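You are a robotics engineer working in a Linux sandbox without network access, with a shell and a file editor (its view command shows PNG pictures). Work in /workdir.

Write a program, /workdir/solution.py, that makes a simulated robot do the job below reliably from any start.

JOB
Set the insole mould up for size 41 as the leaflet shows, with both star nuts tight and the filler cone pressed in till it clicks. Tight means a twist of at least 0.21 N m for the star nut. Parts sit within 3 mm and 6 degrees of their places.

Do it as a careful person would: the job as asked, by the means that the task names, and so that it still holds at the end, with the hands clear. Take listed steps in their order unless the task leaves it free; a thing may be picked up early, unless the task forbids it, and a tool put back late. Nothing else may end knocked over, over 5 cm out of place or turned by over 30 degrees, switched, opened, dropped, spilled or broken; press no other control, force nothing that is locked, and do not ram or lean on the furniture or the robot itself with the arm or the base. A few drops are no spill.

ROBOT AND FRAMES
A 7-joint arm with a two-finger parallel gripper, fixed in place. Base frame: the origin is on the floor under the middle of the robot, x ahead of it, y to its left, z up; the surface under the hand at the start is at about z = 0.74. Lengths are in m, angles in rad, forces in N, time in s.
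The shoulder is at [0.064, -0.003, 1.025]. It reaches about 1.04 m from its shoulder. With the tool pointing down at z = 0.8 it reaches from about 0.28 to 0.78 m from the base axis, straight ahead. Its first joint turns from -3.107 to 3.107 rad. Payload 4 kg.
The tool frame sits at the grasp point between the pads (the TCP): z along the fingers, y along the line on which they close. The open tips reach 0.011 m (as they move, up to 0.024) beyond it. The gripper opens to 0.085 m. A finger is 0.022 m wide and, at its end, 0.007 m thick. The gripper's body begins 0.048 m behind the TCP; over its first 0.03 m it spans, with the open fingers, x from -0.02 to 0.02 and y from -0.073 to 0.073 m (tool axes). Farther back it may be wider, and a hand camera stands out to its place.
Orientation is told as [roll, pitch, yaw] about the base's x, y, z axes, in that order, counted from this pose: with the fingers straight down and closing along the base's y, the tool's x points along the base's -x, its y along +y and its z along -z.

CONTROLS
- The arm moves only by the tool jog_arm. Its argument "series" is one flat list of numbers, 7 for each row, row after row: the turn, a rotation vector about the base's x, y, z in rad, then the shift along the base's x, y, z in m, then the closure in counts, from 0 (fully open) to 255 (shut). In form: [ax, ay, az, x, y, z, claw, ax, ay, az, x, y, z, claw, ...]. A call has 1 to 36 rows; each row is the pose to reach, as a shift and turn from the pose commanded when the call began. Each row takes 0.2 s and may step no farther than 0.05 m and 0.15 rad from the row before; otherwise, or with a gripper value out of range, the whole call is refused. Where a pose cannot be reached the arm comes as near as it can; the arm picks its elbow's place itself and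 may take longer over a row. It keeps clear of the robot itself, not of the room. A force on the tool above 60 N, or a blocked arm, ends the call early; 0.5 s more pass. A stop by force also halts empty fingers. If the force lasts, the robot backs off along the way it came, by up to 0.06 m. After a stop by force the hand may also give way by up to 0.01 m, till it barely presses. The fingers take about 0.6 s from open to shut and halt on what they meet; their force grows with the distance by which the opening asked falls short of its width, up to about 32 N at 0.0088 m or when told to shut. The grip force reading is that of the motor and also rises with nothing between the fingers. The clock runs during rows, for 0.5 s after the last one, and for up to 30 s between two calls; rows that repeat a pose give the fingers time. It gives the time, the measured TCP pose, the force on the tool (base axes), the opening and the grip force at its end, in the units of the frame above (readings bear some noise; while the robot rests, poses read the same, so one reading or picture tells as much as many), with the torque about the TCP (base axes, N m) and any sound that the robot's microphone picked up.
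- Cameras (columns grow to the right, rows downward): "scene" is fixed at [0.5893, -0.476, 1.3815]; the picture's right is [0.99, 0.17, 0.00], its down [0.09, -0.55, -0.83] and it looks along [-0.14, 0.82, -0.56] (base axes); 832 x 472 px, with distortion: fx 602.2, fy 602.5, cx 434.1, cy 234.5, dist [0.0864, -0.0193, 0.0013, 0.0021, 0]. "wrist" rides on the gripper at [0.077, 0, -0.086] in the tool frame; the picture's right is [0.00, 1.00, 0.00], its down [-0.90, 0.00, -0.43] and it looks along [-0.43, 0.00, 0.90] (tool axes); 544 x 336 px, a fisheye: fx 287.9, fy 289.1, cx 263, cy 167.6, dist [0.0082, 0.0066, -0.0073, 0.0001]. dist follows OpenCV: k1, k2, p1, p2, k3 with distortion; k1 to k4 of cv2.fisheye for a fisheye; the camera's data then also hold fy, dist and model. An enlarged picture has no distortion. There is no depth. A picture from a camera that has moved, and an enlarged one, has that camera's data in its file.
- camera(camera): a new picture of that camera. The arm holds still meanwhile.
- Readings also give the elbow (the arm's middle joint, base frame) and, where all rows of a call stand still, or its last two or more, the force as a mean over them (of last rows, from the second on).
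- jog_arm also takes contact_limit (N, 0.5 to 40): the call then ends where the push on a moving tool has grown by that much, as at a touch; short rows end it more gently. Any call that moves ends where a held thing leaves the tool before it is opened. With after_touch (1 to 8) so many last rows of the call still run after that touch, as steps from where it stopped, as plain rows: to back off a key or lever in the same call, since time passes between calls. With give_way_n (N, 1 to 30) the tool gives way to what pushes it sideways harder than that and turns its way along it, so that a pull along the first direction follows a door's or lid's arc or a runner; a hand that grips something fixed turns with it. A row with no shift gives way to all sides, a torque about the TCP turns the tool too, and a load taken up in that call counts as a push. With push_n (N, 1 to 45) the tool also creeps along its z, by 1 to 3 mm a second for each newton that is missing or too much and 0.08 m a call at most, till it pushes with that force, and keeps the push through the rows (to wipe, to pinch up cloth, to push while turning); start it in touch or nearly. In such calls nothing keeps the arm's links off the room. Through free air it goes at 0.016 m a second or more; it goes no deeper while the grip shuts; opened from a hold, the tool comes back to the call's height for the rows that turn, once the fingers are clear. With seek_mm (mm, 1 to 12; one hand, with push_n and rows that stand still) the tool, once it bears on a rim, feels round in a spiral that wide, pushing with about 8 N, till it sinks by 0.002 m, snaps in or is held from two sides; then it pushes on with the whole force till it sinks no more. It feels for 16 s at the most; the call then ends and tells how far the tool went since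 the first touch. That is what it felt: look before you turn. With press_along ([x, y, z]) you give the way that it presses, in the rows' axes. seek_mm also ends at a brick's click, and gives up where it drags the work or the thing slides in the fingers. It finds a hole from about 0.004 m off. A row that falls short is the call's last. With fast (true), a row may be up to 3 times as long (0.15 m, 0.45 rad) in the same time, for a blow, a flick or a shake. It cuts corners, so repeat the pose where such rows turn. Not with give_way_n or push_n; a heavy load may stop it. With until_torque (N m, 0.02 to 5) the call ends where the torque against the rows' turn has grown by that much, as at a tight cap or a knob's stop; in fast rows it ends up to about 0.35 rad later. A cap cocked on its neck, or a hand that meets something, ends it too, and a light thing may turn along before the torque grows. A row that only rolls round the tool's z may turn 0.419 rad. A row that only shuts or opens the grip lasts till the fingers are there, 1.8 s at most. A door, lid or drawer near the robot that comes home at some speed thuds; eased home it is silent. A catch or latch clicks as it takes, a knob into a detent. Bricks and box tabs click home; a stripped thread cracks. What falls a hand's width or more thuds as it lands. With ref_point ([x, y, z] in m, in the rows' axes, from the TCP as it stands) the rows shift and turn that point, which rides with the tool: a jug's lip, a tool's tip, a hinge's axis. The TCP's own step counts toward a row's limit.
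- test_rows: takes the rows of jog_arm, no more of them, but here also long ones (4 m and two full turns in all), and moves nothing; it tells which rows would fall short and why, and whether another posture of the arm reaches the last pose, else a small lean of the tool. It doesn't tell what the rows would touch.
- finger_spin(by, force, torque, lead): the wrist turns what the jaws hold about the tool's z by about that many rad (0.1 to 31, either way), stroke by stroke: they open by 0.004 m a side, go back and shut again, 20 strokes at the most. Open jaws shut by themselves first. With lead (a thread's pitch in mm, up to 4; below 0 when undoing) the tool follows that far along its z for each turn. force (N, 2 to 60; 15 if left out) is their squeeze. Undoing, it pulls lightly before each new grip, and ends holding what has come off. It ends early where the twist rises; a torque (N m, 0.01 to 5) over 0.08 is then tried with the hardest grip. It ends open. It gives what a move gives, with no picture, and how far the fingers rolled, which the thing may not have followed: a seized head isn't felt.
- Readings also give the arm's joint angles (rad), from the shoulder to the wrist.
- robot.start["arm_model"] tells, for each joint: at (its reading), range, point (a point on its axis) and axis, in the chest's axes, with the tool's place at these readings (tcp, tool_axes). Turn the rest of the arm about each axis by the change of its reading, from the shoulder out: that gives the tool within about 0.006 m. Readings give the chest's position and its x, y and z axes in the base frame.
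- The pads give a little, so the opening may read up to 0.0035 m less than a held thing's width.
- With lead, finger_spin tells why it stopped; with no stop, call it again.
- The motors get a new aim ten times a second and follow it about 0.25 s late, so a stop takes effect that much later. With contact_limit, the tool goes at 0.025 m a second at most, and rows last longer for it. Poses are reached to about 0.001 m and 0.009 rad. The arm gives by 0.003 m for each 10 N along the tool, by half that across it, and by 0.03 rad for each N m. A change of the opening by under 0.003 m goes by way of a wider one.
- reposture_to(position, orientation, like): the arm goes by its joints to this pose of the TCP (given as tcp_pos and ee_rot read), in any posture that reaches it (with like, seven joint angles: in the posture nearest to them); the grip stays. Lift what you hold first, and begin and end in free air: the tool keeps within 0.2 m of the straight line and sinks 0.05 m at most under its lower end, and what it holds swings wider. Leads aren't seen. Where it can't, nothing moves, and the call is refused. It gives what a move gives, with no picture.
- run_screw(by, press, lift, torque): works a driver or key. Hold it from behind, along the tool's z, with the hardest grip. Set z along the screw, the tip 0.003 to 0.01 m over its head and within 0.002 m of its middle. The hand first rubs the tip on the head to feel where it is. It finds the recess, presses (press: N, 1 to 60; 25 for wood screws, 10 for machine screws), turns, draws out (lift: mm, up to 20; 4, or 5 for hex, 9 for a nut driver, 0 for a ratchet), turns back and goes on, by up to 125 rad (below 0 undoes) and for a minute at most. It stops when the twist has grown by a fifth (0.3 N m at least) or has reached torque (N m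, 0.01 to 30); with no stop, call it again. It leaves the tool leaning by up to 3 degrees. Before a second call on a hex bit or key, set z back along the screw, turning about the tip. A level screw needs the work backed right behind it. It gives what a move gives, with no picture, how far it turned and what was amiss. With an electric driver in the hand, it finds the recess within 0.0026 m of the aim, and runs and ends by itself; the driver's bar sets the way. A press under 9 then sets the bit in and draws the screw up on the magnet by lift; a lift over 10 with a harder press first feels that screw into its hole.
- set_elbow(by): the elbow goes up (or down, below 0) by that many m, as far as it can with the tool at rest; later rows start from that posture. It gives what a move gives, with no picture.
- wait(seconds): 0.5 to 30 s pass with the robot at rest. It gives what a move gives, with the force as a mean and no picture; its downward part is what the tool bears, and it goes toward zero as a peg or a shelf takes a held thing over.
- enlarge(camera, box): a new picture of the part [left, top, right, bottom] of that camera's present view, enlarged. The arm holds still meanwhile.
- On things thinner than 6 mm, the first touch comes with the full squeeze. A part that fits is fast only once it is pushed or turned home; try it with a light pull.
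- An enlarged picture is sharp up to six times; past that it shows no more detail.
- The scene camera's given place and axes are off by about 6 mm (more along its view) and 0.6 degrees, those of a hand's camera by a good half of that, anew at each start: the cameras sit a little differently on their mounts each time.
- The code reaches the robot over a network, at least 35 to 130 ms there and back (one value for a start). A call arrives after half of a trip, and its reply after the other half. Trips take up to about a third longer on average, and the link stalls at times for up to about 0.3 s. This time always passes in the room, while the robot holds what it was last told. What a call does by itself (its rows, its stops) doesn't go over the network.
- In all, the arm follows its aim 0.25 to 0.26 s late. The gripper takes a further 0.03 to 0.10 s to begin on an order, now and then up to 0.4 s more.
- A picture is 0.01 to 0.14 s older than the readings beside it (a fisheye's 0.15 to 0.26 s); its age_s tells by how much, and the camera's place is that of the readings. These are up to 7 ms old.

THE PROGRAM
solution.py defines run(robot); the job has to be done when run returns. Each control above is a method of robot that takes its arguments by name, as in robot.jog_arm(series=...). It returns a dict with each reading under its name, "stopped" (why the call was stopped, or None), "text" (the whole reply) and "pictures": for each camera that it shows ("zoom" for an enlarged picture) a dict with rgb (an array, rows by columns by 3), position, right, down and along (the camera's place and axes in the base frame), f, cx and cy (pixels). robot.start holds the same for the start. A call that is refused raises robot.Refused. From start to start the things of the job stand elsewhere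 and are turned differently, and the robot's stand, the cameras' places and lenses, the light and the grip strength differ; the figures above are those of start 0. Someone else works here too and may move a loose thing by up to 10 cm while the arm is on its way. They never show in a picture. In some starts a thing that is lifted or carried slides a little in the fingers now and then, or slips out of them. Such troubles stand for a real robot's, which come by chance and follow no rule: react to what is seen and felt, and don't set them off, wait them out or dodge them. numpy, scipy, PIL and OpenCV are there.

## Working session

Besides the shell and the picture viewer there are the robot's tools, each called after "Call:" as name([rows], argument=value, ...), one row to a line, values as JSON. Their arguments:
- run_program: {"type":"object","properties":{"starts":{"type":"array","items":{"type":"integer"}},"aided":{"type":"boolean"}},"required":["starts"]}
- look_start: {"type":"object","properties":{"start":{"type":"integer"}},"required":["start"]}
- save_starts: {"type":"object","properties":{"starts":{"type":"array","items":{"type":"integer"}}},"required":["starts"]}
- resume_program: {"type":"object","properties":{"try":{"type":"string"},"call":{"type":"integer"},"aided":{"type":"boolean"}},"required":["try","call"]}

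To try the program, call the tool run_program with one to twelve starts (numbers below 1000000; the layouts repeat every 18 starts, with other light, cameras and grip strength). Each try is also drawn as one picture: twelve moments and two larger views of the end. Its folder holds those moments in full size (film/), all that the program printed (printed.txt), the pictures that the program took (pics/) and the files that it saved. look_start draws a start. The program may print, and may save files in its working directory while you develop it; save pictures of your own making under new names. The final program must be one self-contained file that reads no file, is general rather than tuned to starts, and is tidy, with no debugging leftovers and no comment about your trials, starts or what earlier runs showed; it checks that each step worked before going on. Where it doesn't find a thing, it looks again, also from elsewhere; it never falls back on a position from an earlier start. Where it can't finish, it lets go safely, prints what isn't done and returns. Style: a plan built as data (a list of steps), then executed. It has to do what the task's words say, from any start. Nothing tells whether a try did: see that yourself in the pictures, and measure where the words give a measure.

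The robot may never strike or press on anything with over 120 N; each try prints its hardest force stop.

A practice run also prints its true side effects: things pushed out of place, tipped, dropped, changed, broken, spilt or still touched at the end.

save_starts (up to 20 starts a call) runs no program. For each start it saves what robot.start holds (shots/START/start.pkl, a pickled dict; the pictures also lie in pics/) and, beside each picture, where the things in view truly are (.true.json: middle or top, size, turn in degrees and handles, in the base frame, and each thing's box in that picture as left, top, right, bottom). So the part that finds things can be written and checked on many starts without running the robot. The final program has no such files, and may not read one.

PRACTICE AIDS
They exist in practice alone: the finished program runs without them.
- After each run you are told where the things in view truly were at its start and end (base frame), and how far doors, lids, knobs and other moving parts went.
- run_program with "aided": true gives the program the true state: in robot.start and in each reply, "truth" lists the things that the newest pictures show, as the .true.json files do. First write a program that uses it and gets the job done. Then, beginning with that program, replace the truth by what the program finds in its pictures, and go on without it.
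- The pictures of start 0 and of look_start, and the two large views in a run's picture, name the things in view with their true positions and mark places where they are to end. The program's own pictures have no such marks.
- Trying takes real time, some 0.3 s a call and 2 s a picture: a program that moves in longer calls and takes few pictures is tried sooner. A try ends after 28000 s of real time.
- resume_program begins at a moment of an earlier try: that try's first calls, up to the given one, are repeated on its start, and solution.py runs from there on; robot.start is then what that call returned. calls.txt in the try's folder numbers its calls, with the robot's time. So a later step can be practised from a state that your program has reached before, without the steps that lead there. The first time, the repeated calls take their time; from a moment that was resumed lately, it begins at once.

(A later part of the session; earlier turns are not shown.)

```bash
cd /workdir && cat src/50_vision.py src/60_bench.py
```

```text
# ---------------------------------------------------------------- fitting shapes to pictures

TONE_WEIGHTS = np.float32([1, 1, 0.6])
RESTING = np.array([20 * MM, 20 * MM, 0, 0, 0, 15 * DEG])
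MOUNT_PLAY = np.array([3 * MM, 3 * MM, 6 * MM, 0.4 * DEG, 0.4 * DEG, 0.4 * DEG])


def edge_search(view, area, points, across, roles, reach):
    """For each model edge: how far across it the picture's edge lies, and how plain that is (0 to 1)."""
    pixels = view.project(points)
    step = view.project(points + across * reach / 10) - pixels
    stride = np.linalg.norm(step, axis=1) + 1e-6
    softness = max(1.0, 1.6 * view.focal[0] / 1700)
    line_pixels = pixels[:, None] + np.arange(-12, 13)[:, None] * step[:, None]
    profile = view.sample(view.tones(max(0.8 * np.median(stride), 0.6 * softness)), line_pixels)
    change = (profile[:, 4:] - profile[:, :-4]) * np.maximum(1, 0.9 * softness / stride)[:, None, None]
    contrast = np.linalg.norm(change * TONE_WEIGHTS, axis=2)
    contrast *= np.select([roles[:, None] == DARK_INSIDE, roles[:, None] == LIGHT_INSIDE],
                          [change[..., 2] > 0, change[..., 2] < 0.02], 1)
    inner = contrast[:, 1:-1]
    peaks = (inner >= contrast[:, :-2]) & (inner > contrast[:, 2:])
    best = (peaks * np.sqrt(inner) * np.exp(-(np.arange(-9, 10) / 12) ** 2)).argmax(1)
    rows = np.arange(len(points))
    before, top, after = (contrast[rows, best + k] for k in range(3))
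    offset = (best - 9 + np.clip(0.5 * (after - before) / (2 * top - before - after + 1e-6), -1, 1)) * reach / 10
    usable = view.sample(area, line_pixels[:, [6, 18]]).min(1) > 0.5
    return offset, ramp(top, 0.02, 0.1) * peaks[rows, best], usable


def fit(kind, frame, views, play, reaches, axes=np.eye(3), hiding=(), floor=0.0, ground=None, slop=0.3 * MM,
        calibrate=False):
    """Move a shape, within its play along and about the axes, onto its edges in the views.

    Gives the pose and the share of the edges that is found there.
    """
    mount = views[0].mount
    areas = [view.open_area(hiding, 0.008) for view in views]
    play = np.r_[play, MOUNT_PLAY * calibrate] + 1e-9
    state = np.r_[np.zeros(6), mount.offsets]
    moved = frame
    for reach in (*reaches, None):
        slopes, gaps, weights, support = [], [], [], []
        for view, area in zip(views, areas):
            points, across, roles = kind.edges(moved, view.eye)
            grain = max(slop, 0.6 / view.scale(moved[:3, 3]))
            span = max(reach or 0, 4 * grain)
            offset, plain, usable = edge_search(view, area, points, across, roles, span)
            usable &= ground.shows(points, view.eye) if ground else points[:, 2] > floor
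            support.extend((plain * ramp(abs(offset), 2.5 * grain, 1.2 * grain))[usable])
            camera = view.frame[:3, :3]
            slope = np.c_[across @ axes, np.cross(points - moved[:3, 3], across) @ axes,
                          -across @ camera, -np.cross(points - view.eye, across) @ camera]
            slopes.append(slope[usable] / (span / 4))
            gaps.append(offset[usable] / (span / 4))
            weights.append(plain[usable])
        if reach is None:
            return moved, float(sum(support) / max(len(support), 20))
        slope, gap, weight = np.vstack(slopes) * play, np.concatenate(gaps), np.concatenate(weights)
        known = np.where(play > 1e-8, state / play, 0)
        change = np.zeros(12)
        for width in (4, 2, 1, 1):
            trust = 0.3 * weight / (1 + ((gap - slope @ change) / width) ** 2) ** 2
            change = np.linalg.solve((slope.T * trust) @ slope + np.eye(12), slope.T @ (trust * gap) - known)
        state = state + change * play
        moved = pose(frame[:3, 3] + axes @ state[:3], turn(axes @ state[3:6]) @ frame[:3, :3])
        if calibrate:
            mount.offsets = state[6:]


def colour_match(kind, frame, view):
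    """How well the shape's border parts its colour from the surroundings, from 0 to 1."""
    if kind.colour is None or kind is PLATE:
        return 1.0
    points, across, roles = kind.edges(frame, view.eye)
    points, across, tones = points[roles == BORDER], across[roles == BORDER], view.tones()
    inner, outer = (kind.colour(view.sample(tones, view.project(points + across * gap))) for gap in (-2 * MM, 2 * MM))
    return float(np.clip(inner.mean() - 0.7 * outer.mean(), 0, 1))


def sign_match(kind, frame, view):
    """How well the part's lettering or holes show where this pose puts them, from 0 to 1."""
    if kind.sign is None:
        return 1.0
    tone, spots, size, depth = kind.sign
    spots = np.array(spots) * MM
    if unit(view.eye - frame[:3, 3]) @ frame[:3, 2] < 0.25:
        return 0.4
    ring = at_height(outline(*circle(size * MM))[0], 0)
    tones = view.tones(0.15 * size * MM * view.scale(frame[:3, 3]))[..., tone].copy()
    middles, rings = view.project(carry(frame, spots)), view.project(carry(frame, spots[:, None] + ring))
    dips = np.median(view.sample(tones, rings), axis=1) - view.sample(tones, middles)
    return float(np.mean(np.where(view.sample(view.open_area(), middles) > 0.5, ramp(dips, 0, depth), 0.2)))


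def right_way_round(kind, frame, views):
    """Of the poses with the same outline, the one that the part's lettering or holes speak for."""
    if kind.sign is None:
        return frame
    flips = (0 * Z, Z) if kind is PLATE else (0 * Z, Z, X, Y)
    frames = [frame @ pose(rotation=turn(np.pi * axis)) for axis in flips]
    return max(frames, key=lambda frame: sum(sign_match(kind, frame, view) for view in views))


def stances(kind, place, floor):
    """The poses in which a part can rest on a level, at that place."""
    for down, period in kind.rests:
        for yaw in np.arange(0, period * DEG or 1e-3, min(10 * DEG, 5 * MM / kind.radius)):
            rotation = turn(Z * yaw) @ turn_onto(down, -Z)
            yield pose((*place[:2], floor + kind.height(rotation) - kind.sunk * (rotation[2, 2] > 0.9)), rotation)


def search_shape(kind, view, frames, half, floor=0.0):
    """Try each pose within half of its place; gives the two that match best for each way of lying."""
    centre = frames[0][:3, 3]
    chart = Chart([view], centre, half + 1.2 * kind.radius + 6 * MM, max(0.7 * MM, 1 / view.scale(centre)))
    tones, weight = chart.layers[0]
    seen = cv2.erode(np.float32(weight > 0), np.ones((7, 7)))
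    slopes = [ndimage.gaussian_filter(tones * TONE_WEIGHTS, (1, 1, 0), order=order) for order in ((1, 0, 0), (0, 1, 0))]
    edge_maps = []
    for angle in np.arange(8) * np.pi / 8:
        along, aside = (np.linalg.norm(slopes[0] * np.cos(a) + slopes[1] * np.sin(a), axis=2) for a in (angle, angle + np.pi / 2))
        edge_maps.append(seen * np.maximum(along - aside, 0) / (along + 0.025))
    colour_map = chart.share(kind.colour) / 2 if kind.colour else None
    results = {}
    for frame in frames:
        points, across, roles = kind.edges(frame, view.eye)
        points, across, roles = (array[points[:, 2] > floor] for array in (points, across, roles))
        flat = view.eye + (points - view.eye) * (centre[2] - view.eye[2]) / (points[:, 2:] - view.eye[2]) - frame[:3, 3] * (1, 1, 0)
        sectors = np.int32(np.round(np.arctan2(across[:, 1], across[:, 0]) * 8 / np.pi)) % 8
        scores = chart.sweep([edge_maps[k] for k in sectors], flat, np.full(len(flat), 1 / (len(flat) + 12)), half)
        if kind.colour:
            rim, out = flat[roles == BORDER][::2], across[roles == BORDER][::2] * 2 * MM
            signs = np.repeat([1, -1], len(rim)) / len(rim)
            scores += 0.6 * chart.sweep(itertools.repeat(colour_map), np.vstack([rim - out, rim + out]), signs, half)
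        place = chart.place(scores, np.unravel_index(scores.argmax(), scores.shape))
        results.setdefault(tuple(frame[2].round(3)), []).append((scores.max(), pose((*place[:2], frame[2, 3]), frame[:3, :3])))
    return [frame for found in results.values() for _, frame in sorted(found, key=lambda result: -result[0])[:2]]


# ---------------------------------------------------------------- finding things on the bench

BENCH_MIDDLE = np.array([0.42, 0.4, 0.0])


def border_test(shape, z, gap, colour):
    """Samples (colour, z, points, weights) that tell a patch of a colour from its surroundings; sizes in mm."""
    points, normals = outline(*shape, step=np.ptp(shape[0], axis=0).sum() / 16)
    signs = np.repeat([1, -1], len(points)) / len(points)
    return colour, z, np.vstack([points - gap * normals, points + gap * normals]), signs


def leaflet_test():
    tests = [(PALE, 0, [(x, y) for y in (10, -14) for x in range(-190, 191, 38)], np.repeat([1, -1], 11) / 22)]
    for z in (30, 90):
        tests.append((PALE, z, [(x, z / np.tan(62 * DEG)) for x in (-200, -100, 0, 100, 200, -225, 225)],
                      np.array([2, 1, 1, 1, 2, -3, -3]) / 24))
    return tests


PATTERNS = {
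    LEAFLET: leaflet_test(),
    MOULD: [border_test(rectangle(310, 144, 8), MOULD_TOP, 8, PALE),
            (DARK_GREY, CAVITY_FLOOR, [HEEL_AT, ARCH_AT, PLUG_AT, BALL_AT, TOE_AT], np.full(5, 0.1))],
    PARTS_BOARD: [border_test(rectangle(190, 290, 8), 15, 8, WOOD)],
    LID_BOARD: [border_test(rectangle(240, 310, 8), 7, 8, not_green)],
    PLATE: [border_test(rectangle(66, 22, 3), 55, 7, BLACK)],
}


def search_pattern(kind, views, hiding, keep=3):
    """Level poses at which a large thing's pattern of colours shows, the likeliest first."""
    cell = 3 * MM if kind is PLATE else 5 * MM
    charts = {z: Chart(views, BENCH_MIDDLE + Z * (BENCH_Z + z * MM), 0.62 if kind is PLATE else 0.74, cell, hiding)
              for _, z, _, _ in PATTERNS[kind]}
    tests = [(charts[z], charts[z].share(colour), at_height(np.array(points) * MM, 0), weights)
             for colour, z, points, weights in PATTERNS[kind]]
    yaws = np.arange(0, 360, 3) * DEG if kind in (LEAFLET, MOULD) else np.arange(0, 180, 6 if kind is PLATE else 3) * DEG
    best, best_yaw = -np.inf, 0
    for yaw in yaws:
        scores = sum(chart.sweep(itertools.repeat(image), points @ turn(Z * yaw).T, weights, 0.52)
                     for chart, image, points, weights in tests)
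        best, best_yaw = np.maximum(scores, best), np.where(scores > best, yaw, best_yaw)
    return [flat_pose(*place[:2], BENCH_Z, best_yaw[index]) for _, place, index in tests[0][0].peaks(best, 40 * MM)[:keep]]


def find_fixture(kind, views, hiding=()):
    """The large thing of that kind, fitted to the views; None if it does not show."""
    stance = LEAFLET_STANCE if kind is LEAFLET else np.eye(4)
    results = []
    for rank, frame in enumerate(search_pattern(kind, views, hiding)):
        for flip in (0, np.pi)[:1 if kind is LEAFLET else 2]:
            start = frame @ flat_pose(0, 0, 0, flip) @ stance
            found, support = fit(kind, start, views, RESTING, np.array([14, 10, 6, 4]) * MM, hiding=hiding, slop=2 * MM)
            results.append((support * 0.85 ** rank, found))
    quality, frame = max(results, key=lambda result: result[0], default=(0, None))
    return Thing(kind, frame) if quality > 0.4 else None


def colour_spots(kind, chart):
    """Places where a patch of a small part's colour and size lies on the work top, the likeliest first."""
    reach = round((kind.radius + 14 * MM) / chart.cell)
    distance = np.hypot(*np.mgrid[-reach:reach + 1, -reach:reach + 1]) * chart.cell
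    disc, ring = (np.float32(mask / mask.sum()) for mask in
                  (distance < 0.5 * kind.radius, (distance > kind.radius + 5 * MM) & (distance < reach * chart.cell)))
    patch = np.where(chart.weight > 0.05, (chart.share(kind.colour or STEEL) + 1) / 2, 0)
    scores = (cv2.filter2D(patch, -1, disc) - cv2.filter2D(patch, -1, ring)) * (0.3 + 0.7 * ramp(cv2.filter2D(chart.work_top, -1, ring), 0.2, 0.7))
    return [(score, place) for score, place, _ in chart.peaks(scores, 22 * MM) if score > 0.15]
```

```bash
cd /workdir && cat src/70_world.py src/75_pilot.py
```

```text
# ---------------------------------------------------------------- what stands where

NEAR, AROUND, WIDE = 2, 9, 30  # mm of room to the sides


class Relief:
    """A map of how high the things on the bench stand, with a wall where the work space ends."""
    CORNER, CELLS = np.array([-0.4, -0.5]), 1600

    def __init__(self, things, shoulder):
        self.heights = np.full((self.CELLS, self.CELLS), BENCH_Z + 0.16, np.float32)
        cv2.circle(self.heights, self.cells(shoulder).tolist(), 900, BENCH_Z, -1)
        layers = [layer for thing in things for layer in self.layers(thing)]
        for height, polygons in sorted(layers, key=lambda layer: layer[0]):
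            cv2.fillPoly(self.heights, polygons, float(height))
        self.grown = {0: self.heights}

    def cells(self, points):
        return np.clip(np.int32(np.round((points[..., :2] - self.CORNER) / MM)), 0, self.CELLS - 1)

    def layers(self, thing):
        for solid in thing.kind.solids:
            skin = carry(thing.frame, solid.skin)
            levels = np.linspace(skin[:, 2].min(), skin[:, 2].max(), 2 + int(np.ptp(skin[:, 2]) / (8 * MM)))
            for low, high in zip(levels, levels[1:]):
                hull = cv2.convexHull(self.cells(skin[skin[:, 2] >= low]))
                if thing.kind.hollow and solid is thing.kind.solids[0]:
                    cavity = carry(thing.frame, thing.kind.hollow.rings[1])
                    yield BENCH_Z + CAVITY_FLOOR * MM, [hull]
                    yield high, [hull, self.cells(cavity)]
                else:
                    yield high, [hull]

    def under(self, points, room=0):
        """The height of the highest thing within that room (mm) of each point."""
        if room not in self.grown:
            shape = cv2.MORPH_RECT if room == WIDE else cv2.MORPH_ELLIPSE
            self.grown[room] = cv2.dilate(self.heights, cv2.getStructuringElement(shape, (2 * room + 1,) * 2))
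        cells = self.cells(points)
        return self.grown[room][cells[..., 1], cells[..., 0]]

    def gap(self, points, room):
        return points[..., 2] - self.under(points, room)

    def shows(self, points, eye):
        """Which of the points the eye sees over the things."""
        rays = points[:, None] + unit(eye - points)[:, None] * np.arange(0, 60, 3)[:, None] * MM
        return self.gap(rays, 0).min(1) > -MM

    def clears(self, tool, opening, least):
        """Whether the hand keeps clear of everything in that pose, its tips by that much at least."""
        points, room = hand_skin(round(opening / MM))
        points = carry(tool, points)
        gaps = np.where(room > 5 * MM, self.gap(points, AROUND), self.gap(points, NEAR))
        return bool((gaps > np.maximum(room, least)).all())

    def levels(self, centre, half):
        """The heights of the surfaces round a place on which a part could lie."""
        (left, top), (right, bottom) = self.cells(centre[:2] - half), self.cells(centre[:2] + half)
        heights, areas = np.unique(np.round(self.heights[top:bottom, left:right], 3), return_counts=True)
        return [float(height) for height in heights[(areas > 150) & (heights < BENCH_Z + 45 * MM)]] or [BENCH_Z]


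class Bench:
    """All that is known to be on the bench."""

    def __init__(self, shoulder):
        self.shoulder, self.things, self.chart = shoulder, [], None

    def all(self, *kinds):
        return [thing for thing in self.things if thing.kind in kinds]

    @property
    def mould(self):
        return self.all(MOULD)[0]

    @property
    def seated(self):
        return [thing for thing in self.things if thing.seat is not None]

    @property
    def loose(self):
        return [thing for thing in self.things if thing.seat is None and thing.kind not in FIXTURES]

    def move_mould(self, frame):
        self.mould.frame = frame
        for thing in self.seated:
            thing.frame = frame @ thing.seat

    def relief(self, without=None):
        return Relief([thing for thing in self.things if thing is not without], self.shoulder)

    def ground(self, without=None):
        """The relief of the large things alone, on which the small ones may lie."""
        return Relief([thing for thing in self.all(*FIXTURES, PLATE) if thing is not without], self.shoulder)

    def free_spot(self, part):
        """A place on the bare bench, in easy reach and near the part, with room for the hand."""
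        points = self.chart.points
        bare = (self.chart.share(BENCH_GREEN) > 0.3) | (np.linalg.norm((points - part.position)[..., :2], axis=2) < 25 * MM)
        bare &= self.relief(part).under(points) < BENCH_Z + MM
        room = ndimage.distance_transform_edt(bare) * self.chart.cell
        radius = np.linalg.norm((points - self.shoulder)[..., :2], axis=2)
        merit = (6 * np.minimum(room, 75 * MM) - 2 * np.maximum(abs(radius - 0.52) - 0.08, 0)
                 - 0.15 * np.linalg.norm(points - part.position, axis=2))
        return points[np.unravel_index(merit.argmax(), merit.shape)] * (1, 1, 0) + BENCH_Z * Z


# ---------------------------------------------------------------- planning a grip

PAD_HALF = 11 * MM
PITCHES = np.array([-52, -45, -37, -30, -25, -20, -15, -10, -5, 0, 5, 10, 15, 20, 25, 30, 37, 45, 52]) * DEG
DEPTHS = np.array([2.7, 4, 5, 6, 7, 8.5, 10, 12, 15, 19, 24]) * MM
SLIDES = np.array([0, -5, 5, -8, 8]) * MM
GAP_TO_LEAVE = 6 * MM
ROOMY, CRAMPED = (13 * MM, 1.4 * MM), (7 * MM, 0.0)  # how much wider the fingers open, and the room under their tips
BACK_OFF = 35 * MM
MOST_LEAN = 60 * DEG


@dataclass
class Move:
    """How to take a part from where it lies to a goal."""
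    cost: float
    width: float
    opening: float
    grip: np.ndarray  # the part's pose in the tool frame
    goal: np.ndarray


def backed(tool, distance=BACK_OFF):
    return tool @ pose(-distance * Z)


def contact_patch(solid, across):
    """The width between pads that close along a line, and points midway between where they meet the solid."""
    along = solid.skin @ across
    first = X if abs(across[2]) > 0.5 else cross(across, Z)
    basis = np.array([first, cross(first, across)])
    side = min((solid.skin[along < along.min() + 0.1 * MM], solid.skin[along > along.max() - 0.1 * MM]), key=len) @ basis.T
    steps = [np.linspace(low, high, 1 + round((high - low) / MM)) for low, high in zip(side.min(0), side.max(0))]
    points = np.array(list(itertools.product(*steps))) @ basis + across * (along.min() + along.max()) / 2
    return np.ptp(along), points[solid.distance(points) < 0.3 * MM]


def grips(part):
    """Ways to take hold of the part as it lies, each as a cost, a width and the tool's pose."""
    down = -part.frame[2, :3]
    for across in part.kind.grips:
        if abs(across @ down) > 0.5:
            continue
        width, patch = contact_patch(part.kind.solids[0], across)
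        middle = patch.mean(0)
        straight = Z * np.sign(down[2]) if abs(down[2]) > 0.9 else unit(down - (down @ across) * across)
        for pitch, slide in itertools.product(PITCHES, SLIDES):
            axis = turn(across * pitch) @ straight
            side = cross(across, axis)
            sideways, deep = (patch - middle) @ side - slide, (patch - middle) @ axis
            for depth in DEPTHS[DEPTHS < np.ptp(deep) + 7 * MM]:
                tip = deep.min() + depth
                bites = np.minimum(tip - deep, PAD_HALF - abs(sideways))
                covered = patch[bites >= 0]
                if bites.max() < 2.5 * MM or length(np.ptp(covered, axis=0)) < 3.5 * MM:
                    continue
                cost = 3 * MM / bites.max() + 3 * MM / length(np.ptp(covered, axis=0)) + abs(slide) / (60 * MM) - depth
                position = middle + slide * side + (tip - tip_reach(width)) * axis
                for way in (1, -1):
                    yield cost, width, part.frame @ pose(position, np.c_[way * side, way * across, axis])


def tip_corners(widths, gap):
    """For each width, the corners of the space that the finger tips sweep as they open by the gap."""
    corners = [(np.full_like(widths, x), way * (widths / 2 + out), tip_reach(widths))
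               for x in (-PAD_HALF, PAD_HALF) for out in (0, gap / 2 + 7 * MM) for way in (1, -1)]
    return np.array(corners).transpose(2, 0, 1)


def plan_move(part, goals, rise, room, relief, reach, tool):
    """The best grip that works where the part lies and at one of the goals (cost, pose); None if there is none.

    At the goal the hand must also reach that much higher.
    """
    options, (gap_to_take, least) = list(grips(part)), room
    if not options or not goals:
        return None
    costs, widths, picks = (np.array(column) for column in zip(*options))

    def rate(motion, gap):
        tools = motion @ picks
        lean, spare = np.arccos(np.clip(-tools[:, 2, 2], -1, 1)), reach.spare(tools)
        points = tip_corners(widths, gap) @ tools[:, :3, :3].transpose(0, 2, 1) + tools[:, None, :3, 3]
        possible = (lean < MOST_LEAN) & (spare > 0) & (relief.gap(points, NEAR).min(1) > least)
        cost = 0.5 * (lean / (40 * DEG)) ** 2 + 0.2 * ramp(spare, 25 * MM, 0) + 0.1 * (relief.gap(points, AROUND).min(1) < 0)
        return np.where(possible, cost, np.inf)

    def workable(tool, width, gap, rise):
        return (min(reach.slack(tool), reach.slack(shifted(tool, rise * Z)), reach.slack(backed(tool, 15 * MM))) > 0
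                and all(relief.clears(*hand, least) for hand in ((tool, width), (tool, width + gap), (backed(tool), width + gap))))

    @lru_cache(maxsize=None)
    def can_take(index):
        fingers = carry(inverse(part.frame) @ backed(picks[index], -2 * MM), hand_skin(round(widths[index] / MM) + 4)[0])
        return workable(picks[index], widths[index], gap_to_take, 15 * MM) and part.kind.distance(fingers).min() > 0

    costs = costs + rate(np.eye(4), gap_to_take) - 0.01 * picks[:, :3, 0] @ tool[:3, 0]
    for miss in part.misses:
        costs += 0.3 * ramp((picks[:, :3, :3] * miss).sum((1, 2)), 2.6, 3)
    costs, widths, picks = (array[np.isfinite(costs)] for array in (costs, widths, picks))
    if not len(costs):
        return None
    motions = [goal @ inverse(part.frame) for _, goal in goals]
    totals = np.array([costs + cost + rate(motion, GAP_TO_LEAVE) - 0.01 * motion[0, 0]
                       for (cost, _), motion in zip(goals, motions)])
    for flat in np.argsort(totals, axis=None)[:np.isfinite(totals).sum()]:
        choice, index = np.unravel_index(flat, totals.shape)
        if can_take(index) and workable(motions[choice] @ picks[index], widths[index], GAP_TO_LEAVE, rise):
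            return Move(totals[choice, index], widths[index], widths[index] + gap_to_take,
                        inverse(picks[index]) @ part.frame, goals[choice][1])
    return None


def stagings(part, spot, inward):
    """Poses (with costs) in which to put a part down at a spot, the cheaper the nearer they leave it to upright."""
    kind, down = part.kind, -part.frame[2, :3]
    if kind.two_sided and down[2] > 0:
        rests = [rest * (1, 1, -1) for rest, _ in kind.rests]
    else:
        rests = [rest for rest, _ in kind.rests]
    upright, goals = rests[0], []
    for rest in rests:
        if rest is not upright and not kind.grips[0][2] and kind.period < 60:
            rest = turn(Z * heading(down)) @ rest
        tilt = angle_between(rest, upright)
        if tilt > angle_between(down, upright) + 0.3 or (rest is upright and not kind.steady):
            continue
        for lean in {0, kind.steady / 2, kind.steady} if rest is upright and angle_between(down, rest) > 1 else {0}:
            held_down = turn(unit(cross(rest, down)) * lean) @ rest
            rotation = turn_onto(part.frame[:3, :3] @ held_down, -Z) @ part.frame[:3, :3]
            for yaw in np.arange(0, 360, 30) * DEG:
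                turned = turn(Z * yaw) @ rotation
                facing = np.sin(tilt) * (1 - turned @ -upright @ inward) * (not kind.two_sided)
                goals.append((2 * tilt + lean + 0.4 * facing, pose(spot + kind.height(turned) * Z, turned)))
    return goals


# ---------------------------------------------------------------- getting about

SIGHT = unit(np.array([-0.25, 0, 1]))  # from the camera to what it looks at, in the tool's axes
HEADROOM = 15 * MM


class Pilot:
    """Takes the hand, and what it holds, over the things on the bench."""

    def __init__(self, arm, reach, bench, camera):
        self.arm, self.reach, self.bench, self.camera = arm, reach, bench, camera
        self.held, self.move = None, None

    def check_hold(self):
        """Make sure that the part is still between the fingers."""
        if self.held is None:
            return
        part, part.frame = self.held, self.arm.tool @ self.move.grip
        if self.arm.width < self.move.width / 2:
            self.held, part.views = None, None
            part.frame = shifted(part.frame, Z * (self.bench.ground(part).under(part.position) + 10 * MM - part.position[2]))
            raise Setback(f"the {part.kind.name} left the fingers")

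    def expect(self, arrived, trouble):
        self.check_hold()
        if not arrived:
            raise Setback(trouble)

    def feel_to(self, target, rest=2):
        arrived = self.arm.straight(target, 10 * MM, rest, contact_limit=6)
        self.expect(arrived or length(self.arm.position - target[:3, 3]) < 1.5 * MM, "the hand met something on its way")

    def travel(self, target, descend=True):
        """Up, across and, by feel, down to the target."""
        arm, relief = self.arm, self.bench.relief(self.held)
        points = hand_skin(round(arm.width / MM))[0]
        if self.held:
            points = np.vstack([points, carry(self.move.grip, self.held.kind.skin)])
        path = [arm.aim] + self.reach.arc(arm.aim, target, (30 if self.held else 42) * MM)
        cruise = HEADROOM + max(step[2, 3] - relief.gap(carry(step, points), WIDE).min() for step in path)
        path = [self.reach.drawn_in(shifted(step, max(cruise - step[2, 3], 0) * Z)) for step in path]
        arrived = arm.follow(line(arm.aim, path[0], 20 * MM) + path[1:], rest=2)
        self.expect(arrived, "the arm was stopped on its way")
        if descend and length(path[-1][:3, 3] - target[:3, 3]) > MM / 10:
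            self.feel_to(target)

    def go_and_look(self, point, distance, rolls=range(30, 331, 30)):
        """Bring the camera to that distance from a point, at the handiest of these rolls (degrees)."""
        relief, azimuth, now = self.bench.relief(), self.reach.azimuth(point), self.reach.split(self.arm.aim)[3]
        skin, options = hand_skin(round(self.arm.width / MM))[0], []
        for roll, lean in itertools.product(np.array(rolls) * DEG, np.array([0, 12, 24, 36]) * DEG):
            rotation = self.reach.join(azimuth, 0, 0, roll, 0, -lean)[:3, :3]
            tool = pose(point - rotation @ (distance * SIGHT + self.camera.offset[:3, 3]), rotation)
            if self.reach.slack(tool) > 0.1 and relief.gap(carry(tool, skin), WIDE).min() > HEADROOM:
                options.append((lean + 0.1 * abs(roll - now) + 0.05 * abs(roll - np.pi), tool))
        if options:
            self.travel(min(options, key=lambda option: option[0])[1])
        return bool(options)
```

```bash
cd /workdir && cat src/80_finder.py
```

```text
# ---------------------------------------------------------------- looking for things

SURVEY_AZIMUTHS = (8, 30, 52, 74, 96)
CALIBRATION_LOOKS = ((320, 0.32, 0), (265, 0.15, -45), (210, 0.32, 0), (150, 0.15, 45), (95, 0.32, 0), (40, 0.15, 0))
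COLOURED = (HEEL, ARCH, PLUG, BALL, TOE, CONE, NUT, NUT)
FINE = np.array([3, 2, 1, 1]) * MM
COARSE = np.r_[6 * MM, 4 * MM, FINE]
LOOSELY = np.array([8 * MM, 8 * MM, 8 * MM, 15 * DEG, 15 * DEG, 15 * DEG])
TILTS = [np.eye(3)] + [turn(25 * DEG * level(angle * DEG)) for angle in range(0, 360, 60)]
FAINT_MATCH, GOOD_MATCH, PLAIN_MATCH = 0.3, 0.45, 0.8


@dataclass
class Match:
    """A pose of a part, how well it suits the views, and the level under which the part is hidden."""
    quality: float
    rank: float
    frame: np.ndarray
    floor: float


def match(kind, frame, views, play, floor, trust=1.0):
    frame, support = fit(kind, frame, views, play, FINE if play is RESTING else COARSE, floor=floor)
    frame = right_way_round(kind, frame, views)
    colour, sign = (np.mean([test(kind, frame, view) for view in views]) for test in (colour_match, sign_match))
    quality = trust * support * (0.3 + 0.7 * colour)
    return Match(quality, quality * (0.7 + 0.3 * sign), frame, floor)


def recognise(kind, views, place, half, ground):
    """The best match for a part within half of a place. With several views it need not lie level."""
    matches, view = [], views[0]
    floors = ground.levels(place, half + kind.radius)
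    if kind is PLATE and len(views) > 1:
        floors += [floors[-1] + 15 * MM, floors[-1] + 30 * MM]
    for floor in floors:
        spot = place if kind is PLATE else view.on_level(view.project(place), floor + 10 * MM)
        hidden = floor + (MM if kind.sunk else -MM)
        for frame in search_shape(kind, view, list(stances(kind, spot, floor)), half, hidden):
            foot = carry(frame, kind.skin * (1 if kind is PLATE else 0.3))
            borne = abs(ground.under(foot).max() - floor) < 2 * MM
            matches.append(match(kind, right_way_round(kind, frame, views), views, RESTING, hidden, 0.7 + 0.3 * borne))
    matches.sort(key=lambda found: -found.rank)
    if len(views) > 1 and (matches[0].quality < PLAIN_MATCH or kind is PLATE):
        for found, tilt in itertools.product(matches[:4], TILTS[:1] if kind is PLATE else TILTS):
            tilted = pose(found.frame[:3, 3], tilt @ found.frame[:3, :3])
            matches.append(match(kind, tilted, views, LOOSELY, found.floor, 0.92))
    return max(matches, key=lambda found: found.rank)


class Finder:
    """Keeps the knowledge of the bench up to date."""

    def __init__(self, pilot):
        self.pilot, self.arm, self.reach = pilot, pilot.arm, pilot.reach
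        self.bench, self.camera = pilot.bench, pilot.camera

    def overview(self):
        """Pictures of the whole bench from high up."""
        views = []
        for azimuth in SURVEY_AZIMUTHS:
            tool = self.reach.join(azimuth * DEG - 0.12, 0.52, 1.03, 270 * DEG, 0.25, -0.1)
            if self.bench.things:
                self.pilot.travel(tool)
            else:
                if not views:
                    self.arm.reposture(tool, self.reach.joints(tool))
                self.arm.follow(self.reach.arc(self.arm.aim, tool, 42 * MM), rest=3)
            views.append(self.camera.whole())
        return views

    def note_fixtures(self, views, *kinds):
        for kind in kinds:
            others = [thing for thing in self.bench.things if thing.kind is not kind]
            self.bench.things = others + list(filter(None, [find_fixture(kind, views, others)]))

    def survey(self):
        """Find the mould, calibrate the camera on it and take stock of everything else."""
        views = self.overview()
        self.camera.mount.balance(views)
        self.bench.things = []
        self.note_fixtures(views, LEAFLET, MOULD)
        if not self.bench.all(MOULD):
            raise Setback("the mould is not in sight")
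        self.calibrate()
        self.note_fixtures(views, LEAFLET, PARTS_BOARD, LID_BOARD)
        self.sort_out(views)
        for part in sorted(self.bench.loose, key=lambda part: self.reach.azimuth(part.position)):
            self.examine(part, part.position, all_round=part.kind is PLATE)

    def calibrate(self):
        """Measure the mould and the camera's true place on the hand together, from all round."""
        mould, views = self.bench.mould, []
        for roll, distance, along in CALIBRATION_LOOKS:
            point = carry(mould.frame, np.array([along, 0, MOULD_TOP]) * MM)
            if self.pilot.go_and_look(point, distance, (roll, roll - 15, roll + 15)):
                views.append(self.camera.close_up(point, distance / 2))
        if len(views) < 3:
            raise Setback("the mould is out of reach")
        mould.frame, support = fit(MOULD, mould.frame, views, RESTING, np.r_[12 * MM, 8 * MM, COARSE, MM], calibrate=True)
        if support < GOOD_MATCH:
            raise Setback("the mould does not look as it should")

    def spots(self, kind, views):
        """Places where a part of that kind seems to lie, the likeliest first."""
        leaflet, mould = self.bench.all(LEAFLET), self.bench.all(MOULD)
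        if kind is PLATE:
            return [frame[:3, 3] + 40 * MM * Z for frame in search_pattern(PLATE, views, leaflet + mould)]
        grey = kind.colour in (None, DARK_GREY)
        chart = Chart(views, BENCH_MIDDLE + Z * (BENCH_Z + 16 * MM), 0.56, 2.5 * MM, leaflet + mould * grey)
        return [place for _, place in colour_spots(kind, chart)]

    def board_places(self, kind):
        """Where the parts board keeps things of that kind, whichever way round it lies."""
        return [carry(board.frame, np.array([way * x, way * y, 28]) * MM) for board in self.bench.all(PARTS_BOARD)
                for way in (1, -1) for other, (x, y) in BOARD_PLACES if other is kind]

    def unclaimed(self, places, part=None):
        """The places at which no other part of a like colour is known to be."""
        others = [thing for thing in self.bench.things if thing.kind not in FIXTURES and thing is not part]
        claims = [(thing.position, 0.05 if thing.kind is PLATE else thing.kind.radius + 10 * MM) for thing in others
                  if thing.kind.colour in (None, BLACK, DARK_GREY) or thing.kind is getattr(part, "kind", None)]
        return [place for place in places if all(length((place - centre)[:2]) > radius for centre, radius in claims)]

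    def sort_out(self, views):
        """Note roughly where each part is."""
        bench = self.bench
        bench.chart = Chart(views, BENCH_MIDDLE + BENCH_Z * Z, 0.56, 4 * MM)
        for kind in (PLATE, *COLOURED, PIN, PIN, SPARE_PLUG):
            places = self.unclaimed(self.spots(kind, views) if kind.colour else self.board_places(kind))
            if places:
                bench.things.append(Thing(kind, pose(places[0])))
            for board in bench.all(PARTS_BOARD) * (kind is PLUG and bool(places)):
                if carry(inverse(board.frame), places[0])[1] > 0:
                    board.frame = board.frame @ flat_pose(0, 0, 0, np.pi)

    def look_at(self, kind, place, half, **where_from):
        """A close look at a place in a list, which is empty if the camera cannot get there."""
        if not self.pilot.go_and_look(place, 0.3 if kind is PLATE else 0.21, **where_from):
            return []
        return [self.camera.close_up(place, half + 1.2 * kind.radius)]

    def examine(self, part, place, half=28 * MM, all_round=True):
        """Look closely at a place, from more sides if asked or in doubt; tells whether the part is there."""
        kind, ground = part.kind, self.bench.ground(part)
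        views = self.look_at(kind, place, half)
        found = recognise(kind, views, place, half, ground) if views else None
        if not found or found.quality < FAINT_MATCH or not self.unclaimed([found.frame[:3, 3]], part):
            return False
        if all_round or found.quality < 0.7 or (kind.sign and found.frame[2, 2] < 0.9):
            place, roll = found.frame[:3, 3], self.reach.split(self.arm.aim)[3] / DEG
            for swing in sorted((120, 240), key=lambda swing: abs((roll + swing) % 360 - roll)):
                views += self.look_at(kind, place, 15 * MM, rolls=(roll + swing + np.array([0, -25, 25])) % 360)
            found = recognise(kind, views, place, 15 * MM, ground)
        if found.quality < GOOD_MATCH:
            return False
        part.frame, part.views = found.frame, views
        return True

    def leads(self, part):
        """Places to look for a part and how widely, from where it was last known to be to anywhere on the bench."""
        last, near, far = part.position, 28 * MM, 70 * MM
        yield last, near
        if self.pilot.go_and_look(last, 0.33):
            nearby = [place for place in self.spots(part.kind, [self.camera.whole()]) if length(place - last) < 0.25]
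            yield from ((place, near) for place in self.unclaimed(nearby, part)[:3])
        yield last, far
        places = self.spots(part.kind, self.overview())[:8] + self.board_places(part.kind)
        yield from ((place, near) for place in self.unclaimed(places, part))
        yield from ((carry(self.bench.mould.frame, np.array([x, 0, MOULD_TOP]) * MM), far) for x in (-100, 0, 100))

    def locate(self, part):
        self.arm.open_to(FULL_OPENING)
        if not any(self.examine(part, place, half) for place, half in self.leads(part)):
            raise Setback(f"the {part.kind.name} is not in sight")

    def close_up(self, part):
        return self.camera.close_up(part.position, 1.2 * part.kind.radius + 8 * MM)

    def confirm(self, part):
        """Look at the part once more from here; tells whether it still lies as it was found."""
        ground = None if part.kind is PLATE else self.bench.ground()
        frame, support = fit(part.kind, part.frame, [self.close_up(part)], RESTING, np.r_[4 * MM, FINE], ground=ground)
        if support < (0.35 if part.kind is PLATE else 0.55):
            return False
        part.frame = frame
        return True

    def fit_base(self, base, views, play, reaches):
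        """Fit the mould, or the plate on it, to what shows of it between the parts."""
        parts = [thing for thing in (*self.bench.seated, self.pilot.held) if thing and thing.kind is not PLATE]
        return fit(base.kind, base.frame, views, play, reaches, hiding=parts)

    def mould_is_in_place(self):
        """Whether the mould is where it was, as seen from here."""
        mould = self.bench.mould
        frame, support = self.fit_base(mould, [self.camera.whole()], RESTING, FINE)
        motion = frame @ inverse(mould.frame)
        return support > 0.5 and length(carry(motion, self.arm.position) - self.arm.position) < 1.5 * MM

    def refind_mould(self):
        """Measure the mould anew, wherever it has got to."""
        mould = self.bench.mould
        for _ in range(2):
            views = [self.camera.close_up(mould.position, 0.16) for roll in (270, 90)
                     if self.pilot.go_and_look(mould.position, 0.3, (roll, roll - 40, roll + 40))]
            frame, support = self.fit_base(mould, views, RESTING, np.r_[10 * MM, COARSE]) if views else (None, 0)
            if support > 0.6:
                if np.linalg.norm(carry(frame, MOULD.skin) - mould.skin, axis=1).max() > 1.2 * MM:
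                    self.bench.move_mould(frame)
                return
            found = find_fixture(MOULD, self.overview(), self.bench.all(LEAFLET))
            if found:
                turned = found.frame[:3, 0] @ mould.frame[:3, 0] < 0
                self.bench.move_mould(found.frame @ flat_pose(0, 0, 0, np.pi * turned))
        raise Setback("the mould is not in sight")

    def sits(self, part, view):
        """Whether the view shows the part where it is thought to be in the mould; if so, its pose is refined."""
        kind = part.kind
        floor = BENCH_Z + {PIN: MOULD_TOP, CONE: PLATE_TOP}.get(kind, CAVITY_FLOOR) * MM
        hiding = [thing for thing in self.bench.seated if thing is not part and thing.kind is not PLATE
                  and length(thing.position - view.eye) < length(part.position - view.eye)]
        frame, support = fit(kind, part.frame, [view], RESTING, FINE, floor=floor, hiding=hiding)
        if (support < (0.4 if kind is PLATE else 0.7) or length(frame[:3, 3] - part.position) > 1.6 * MM
                or (kind.period >= 180 and length(rotvec(frame @ inverse(part.frame))) > 4 * DEG)
                or (kind is PLUG and sign_match(kind, frame, view) < 0.45)):
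            return False
        part.frame = frame
        return True
```

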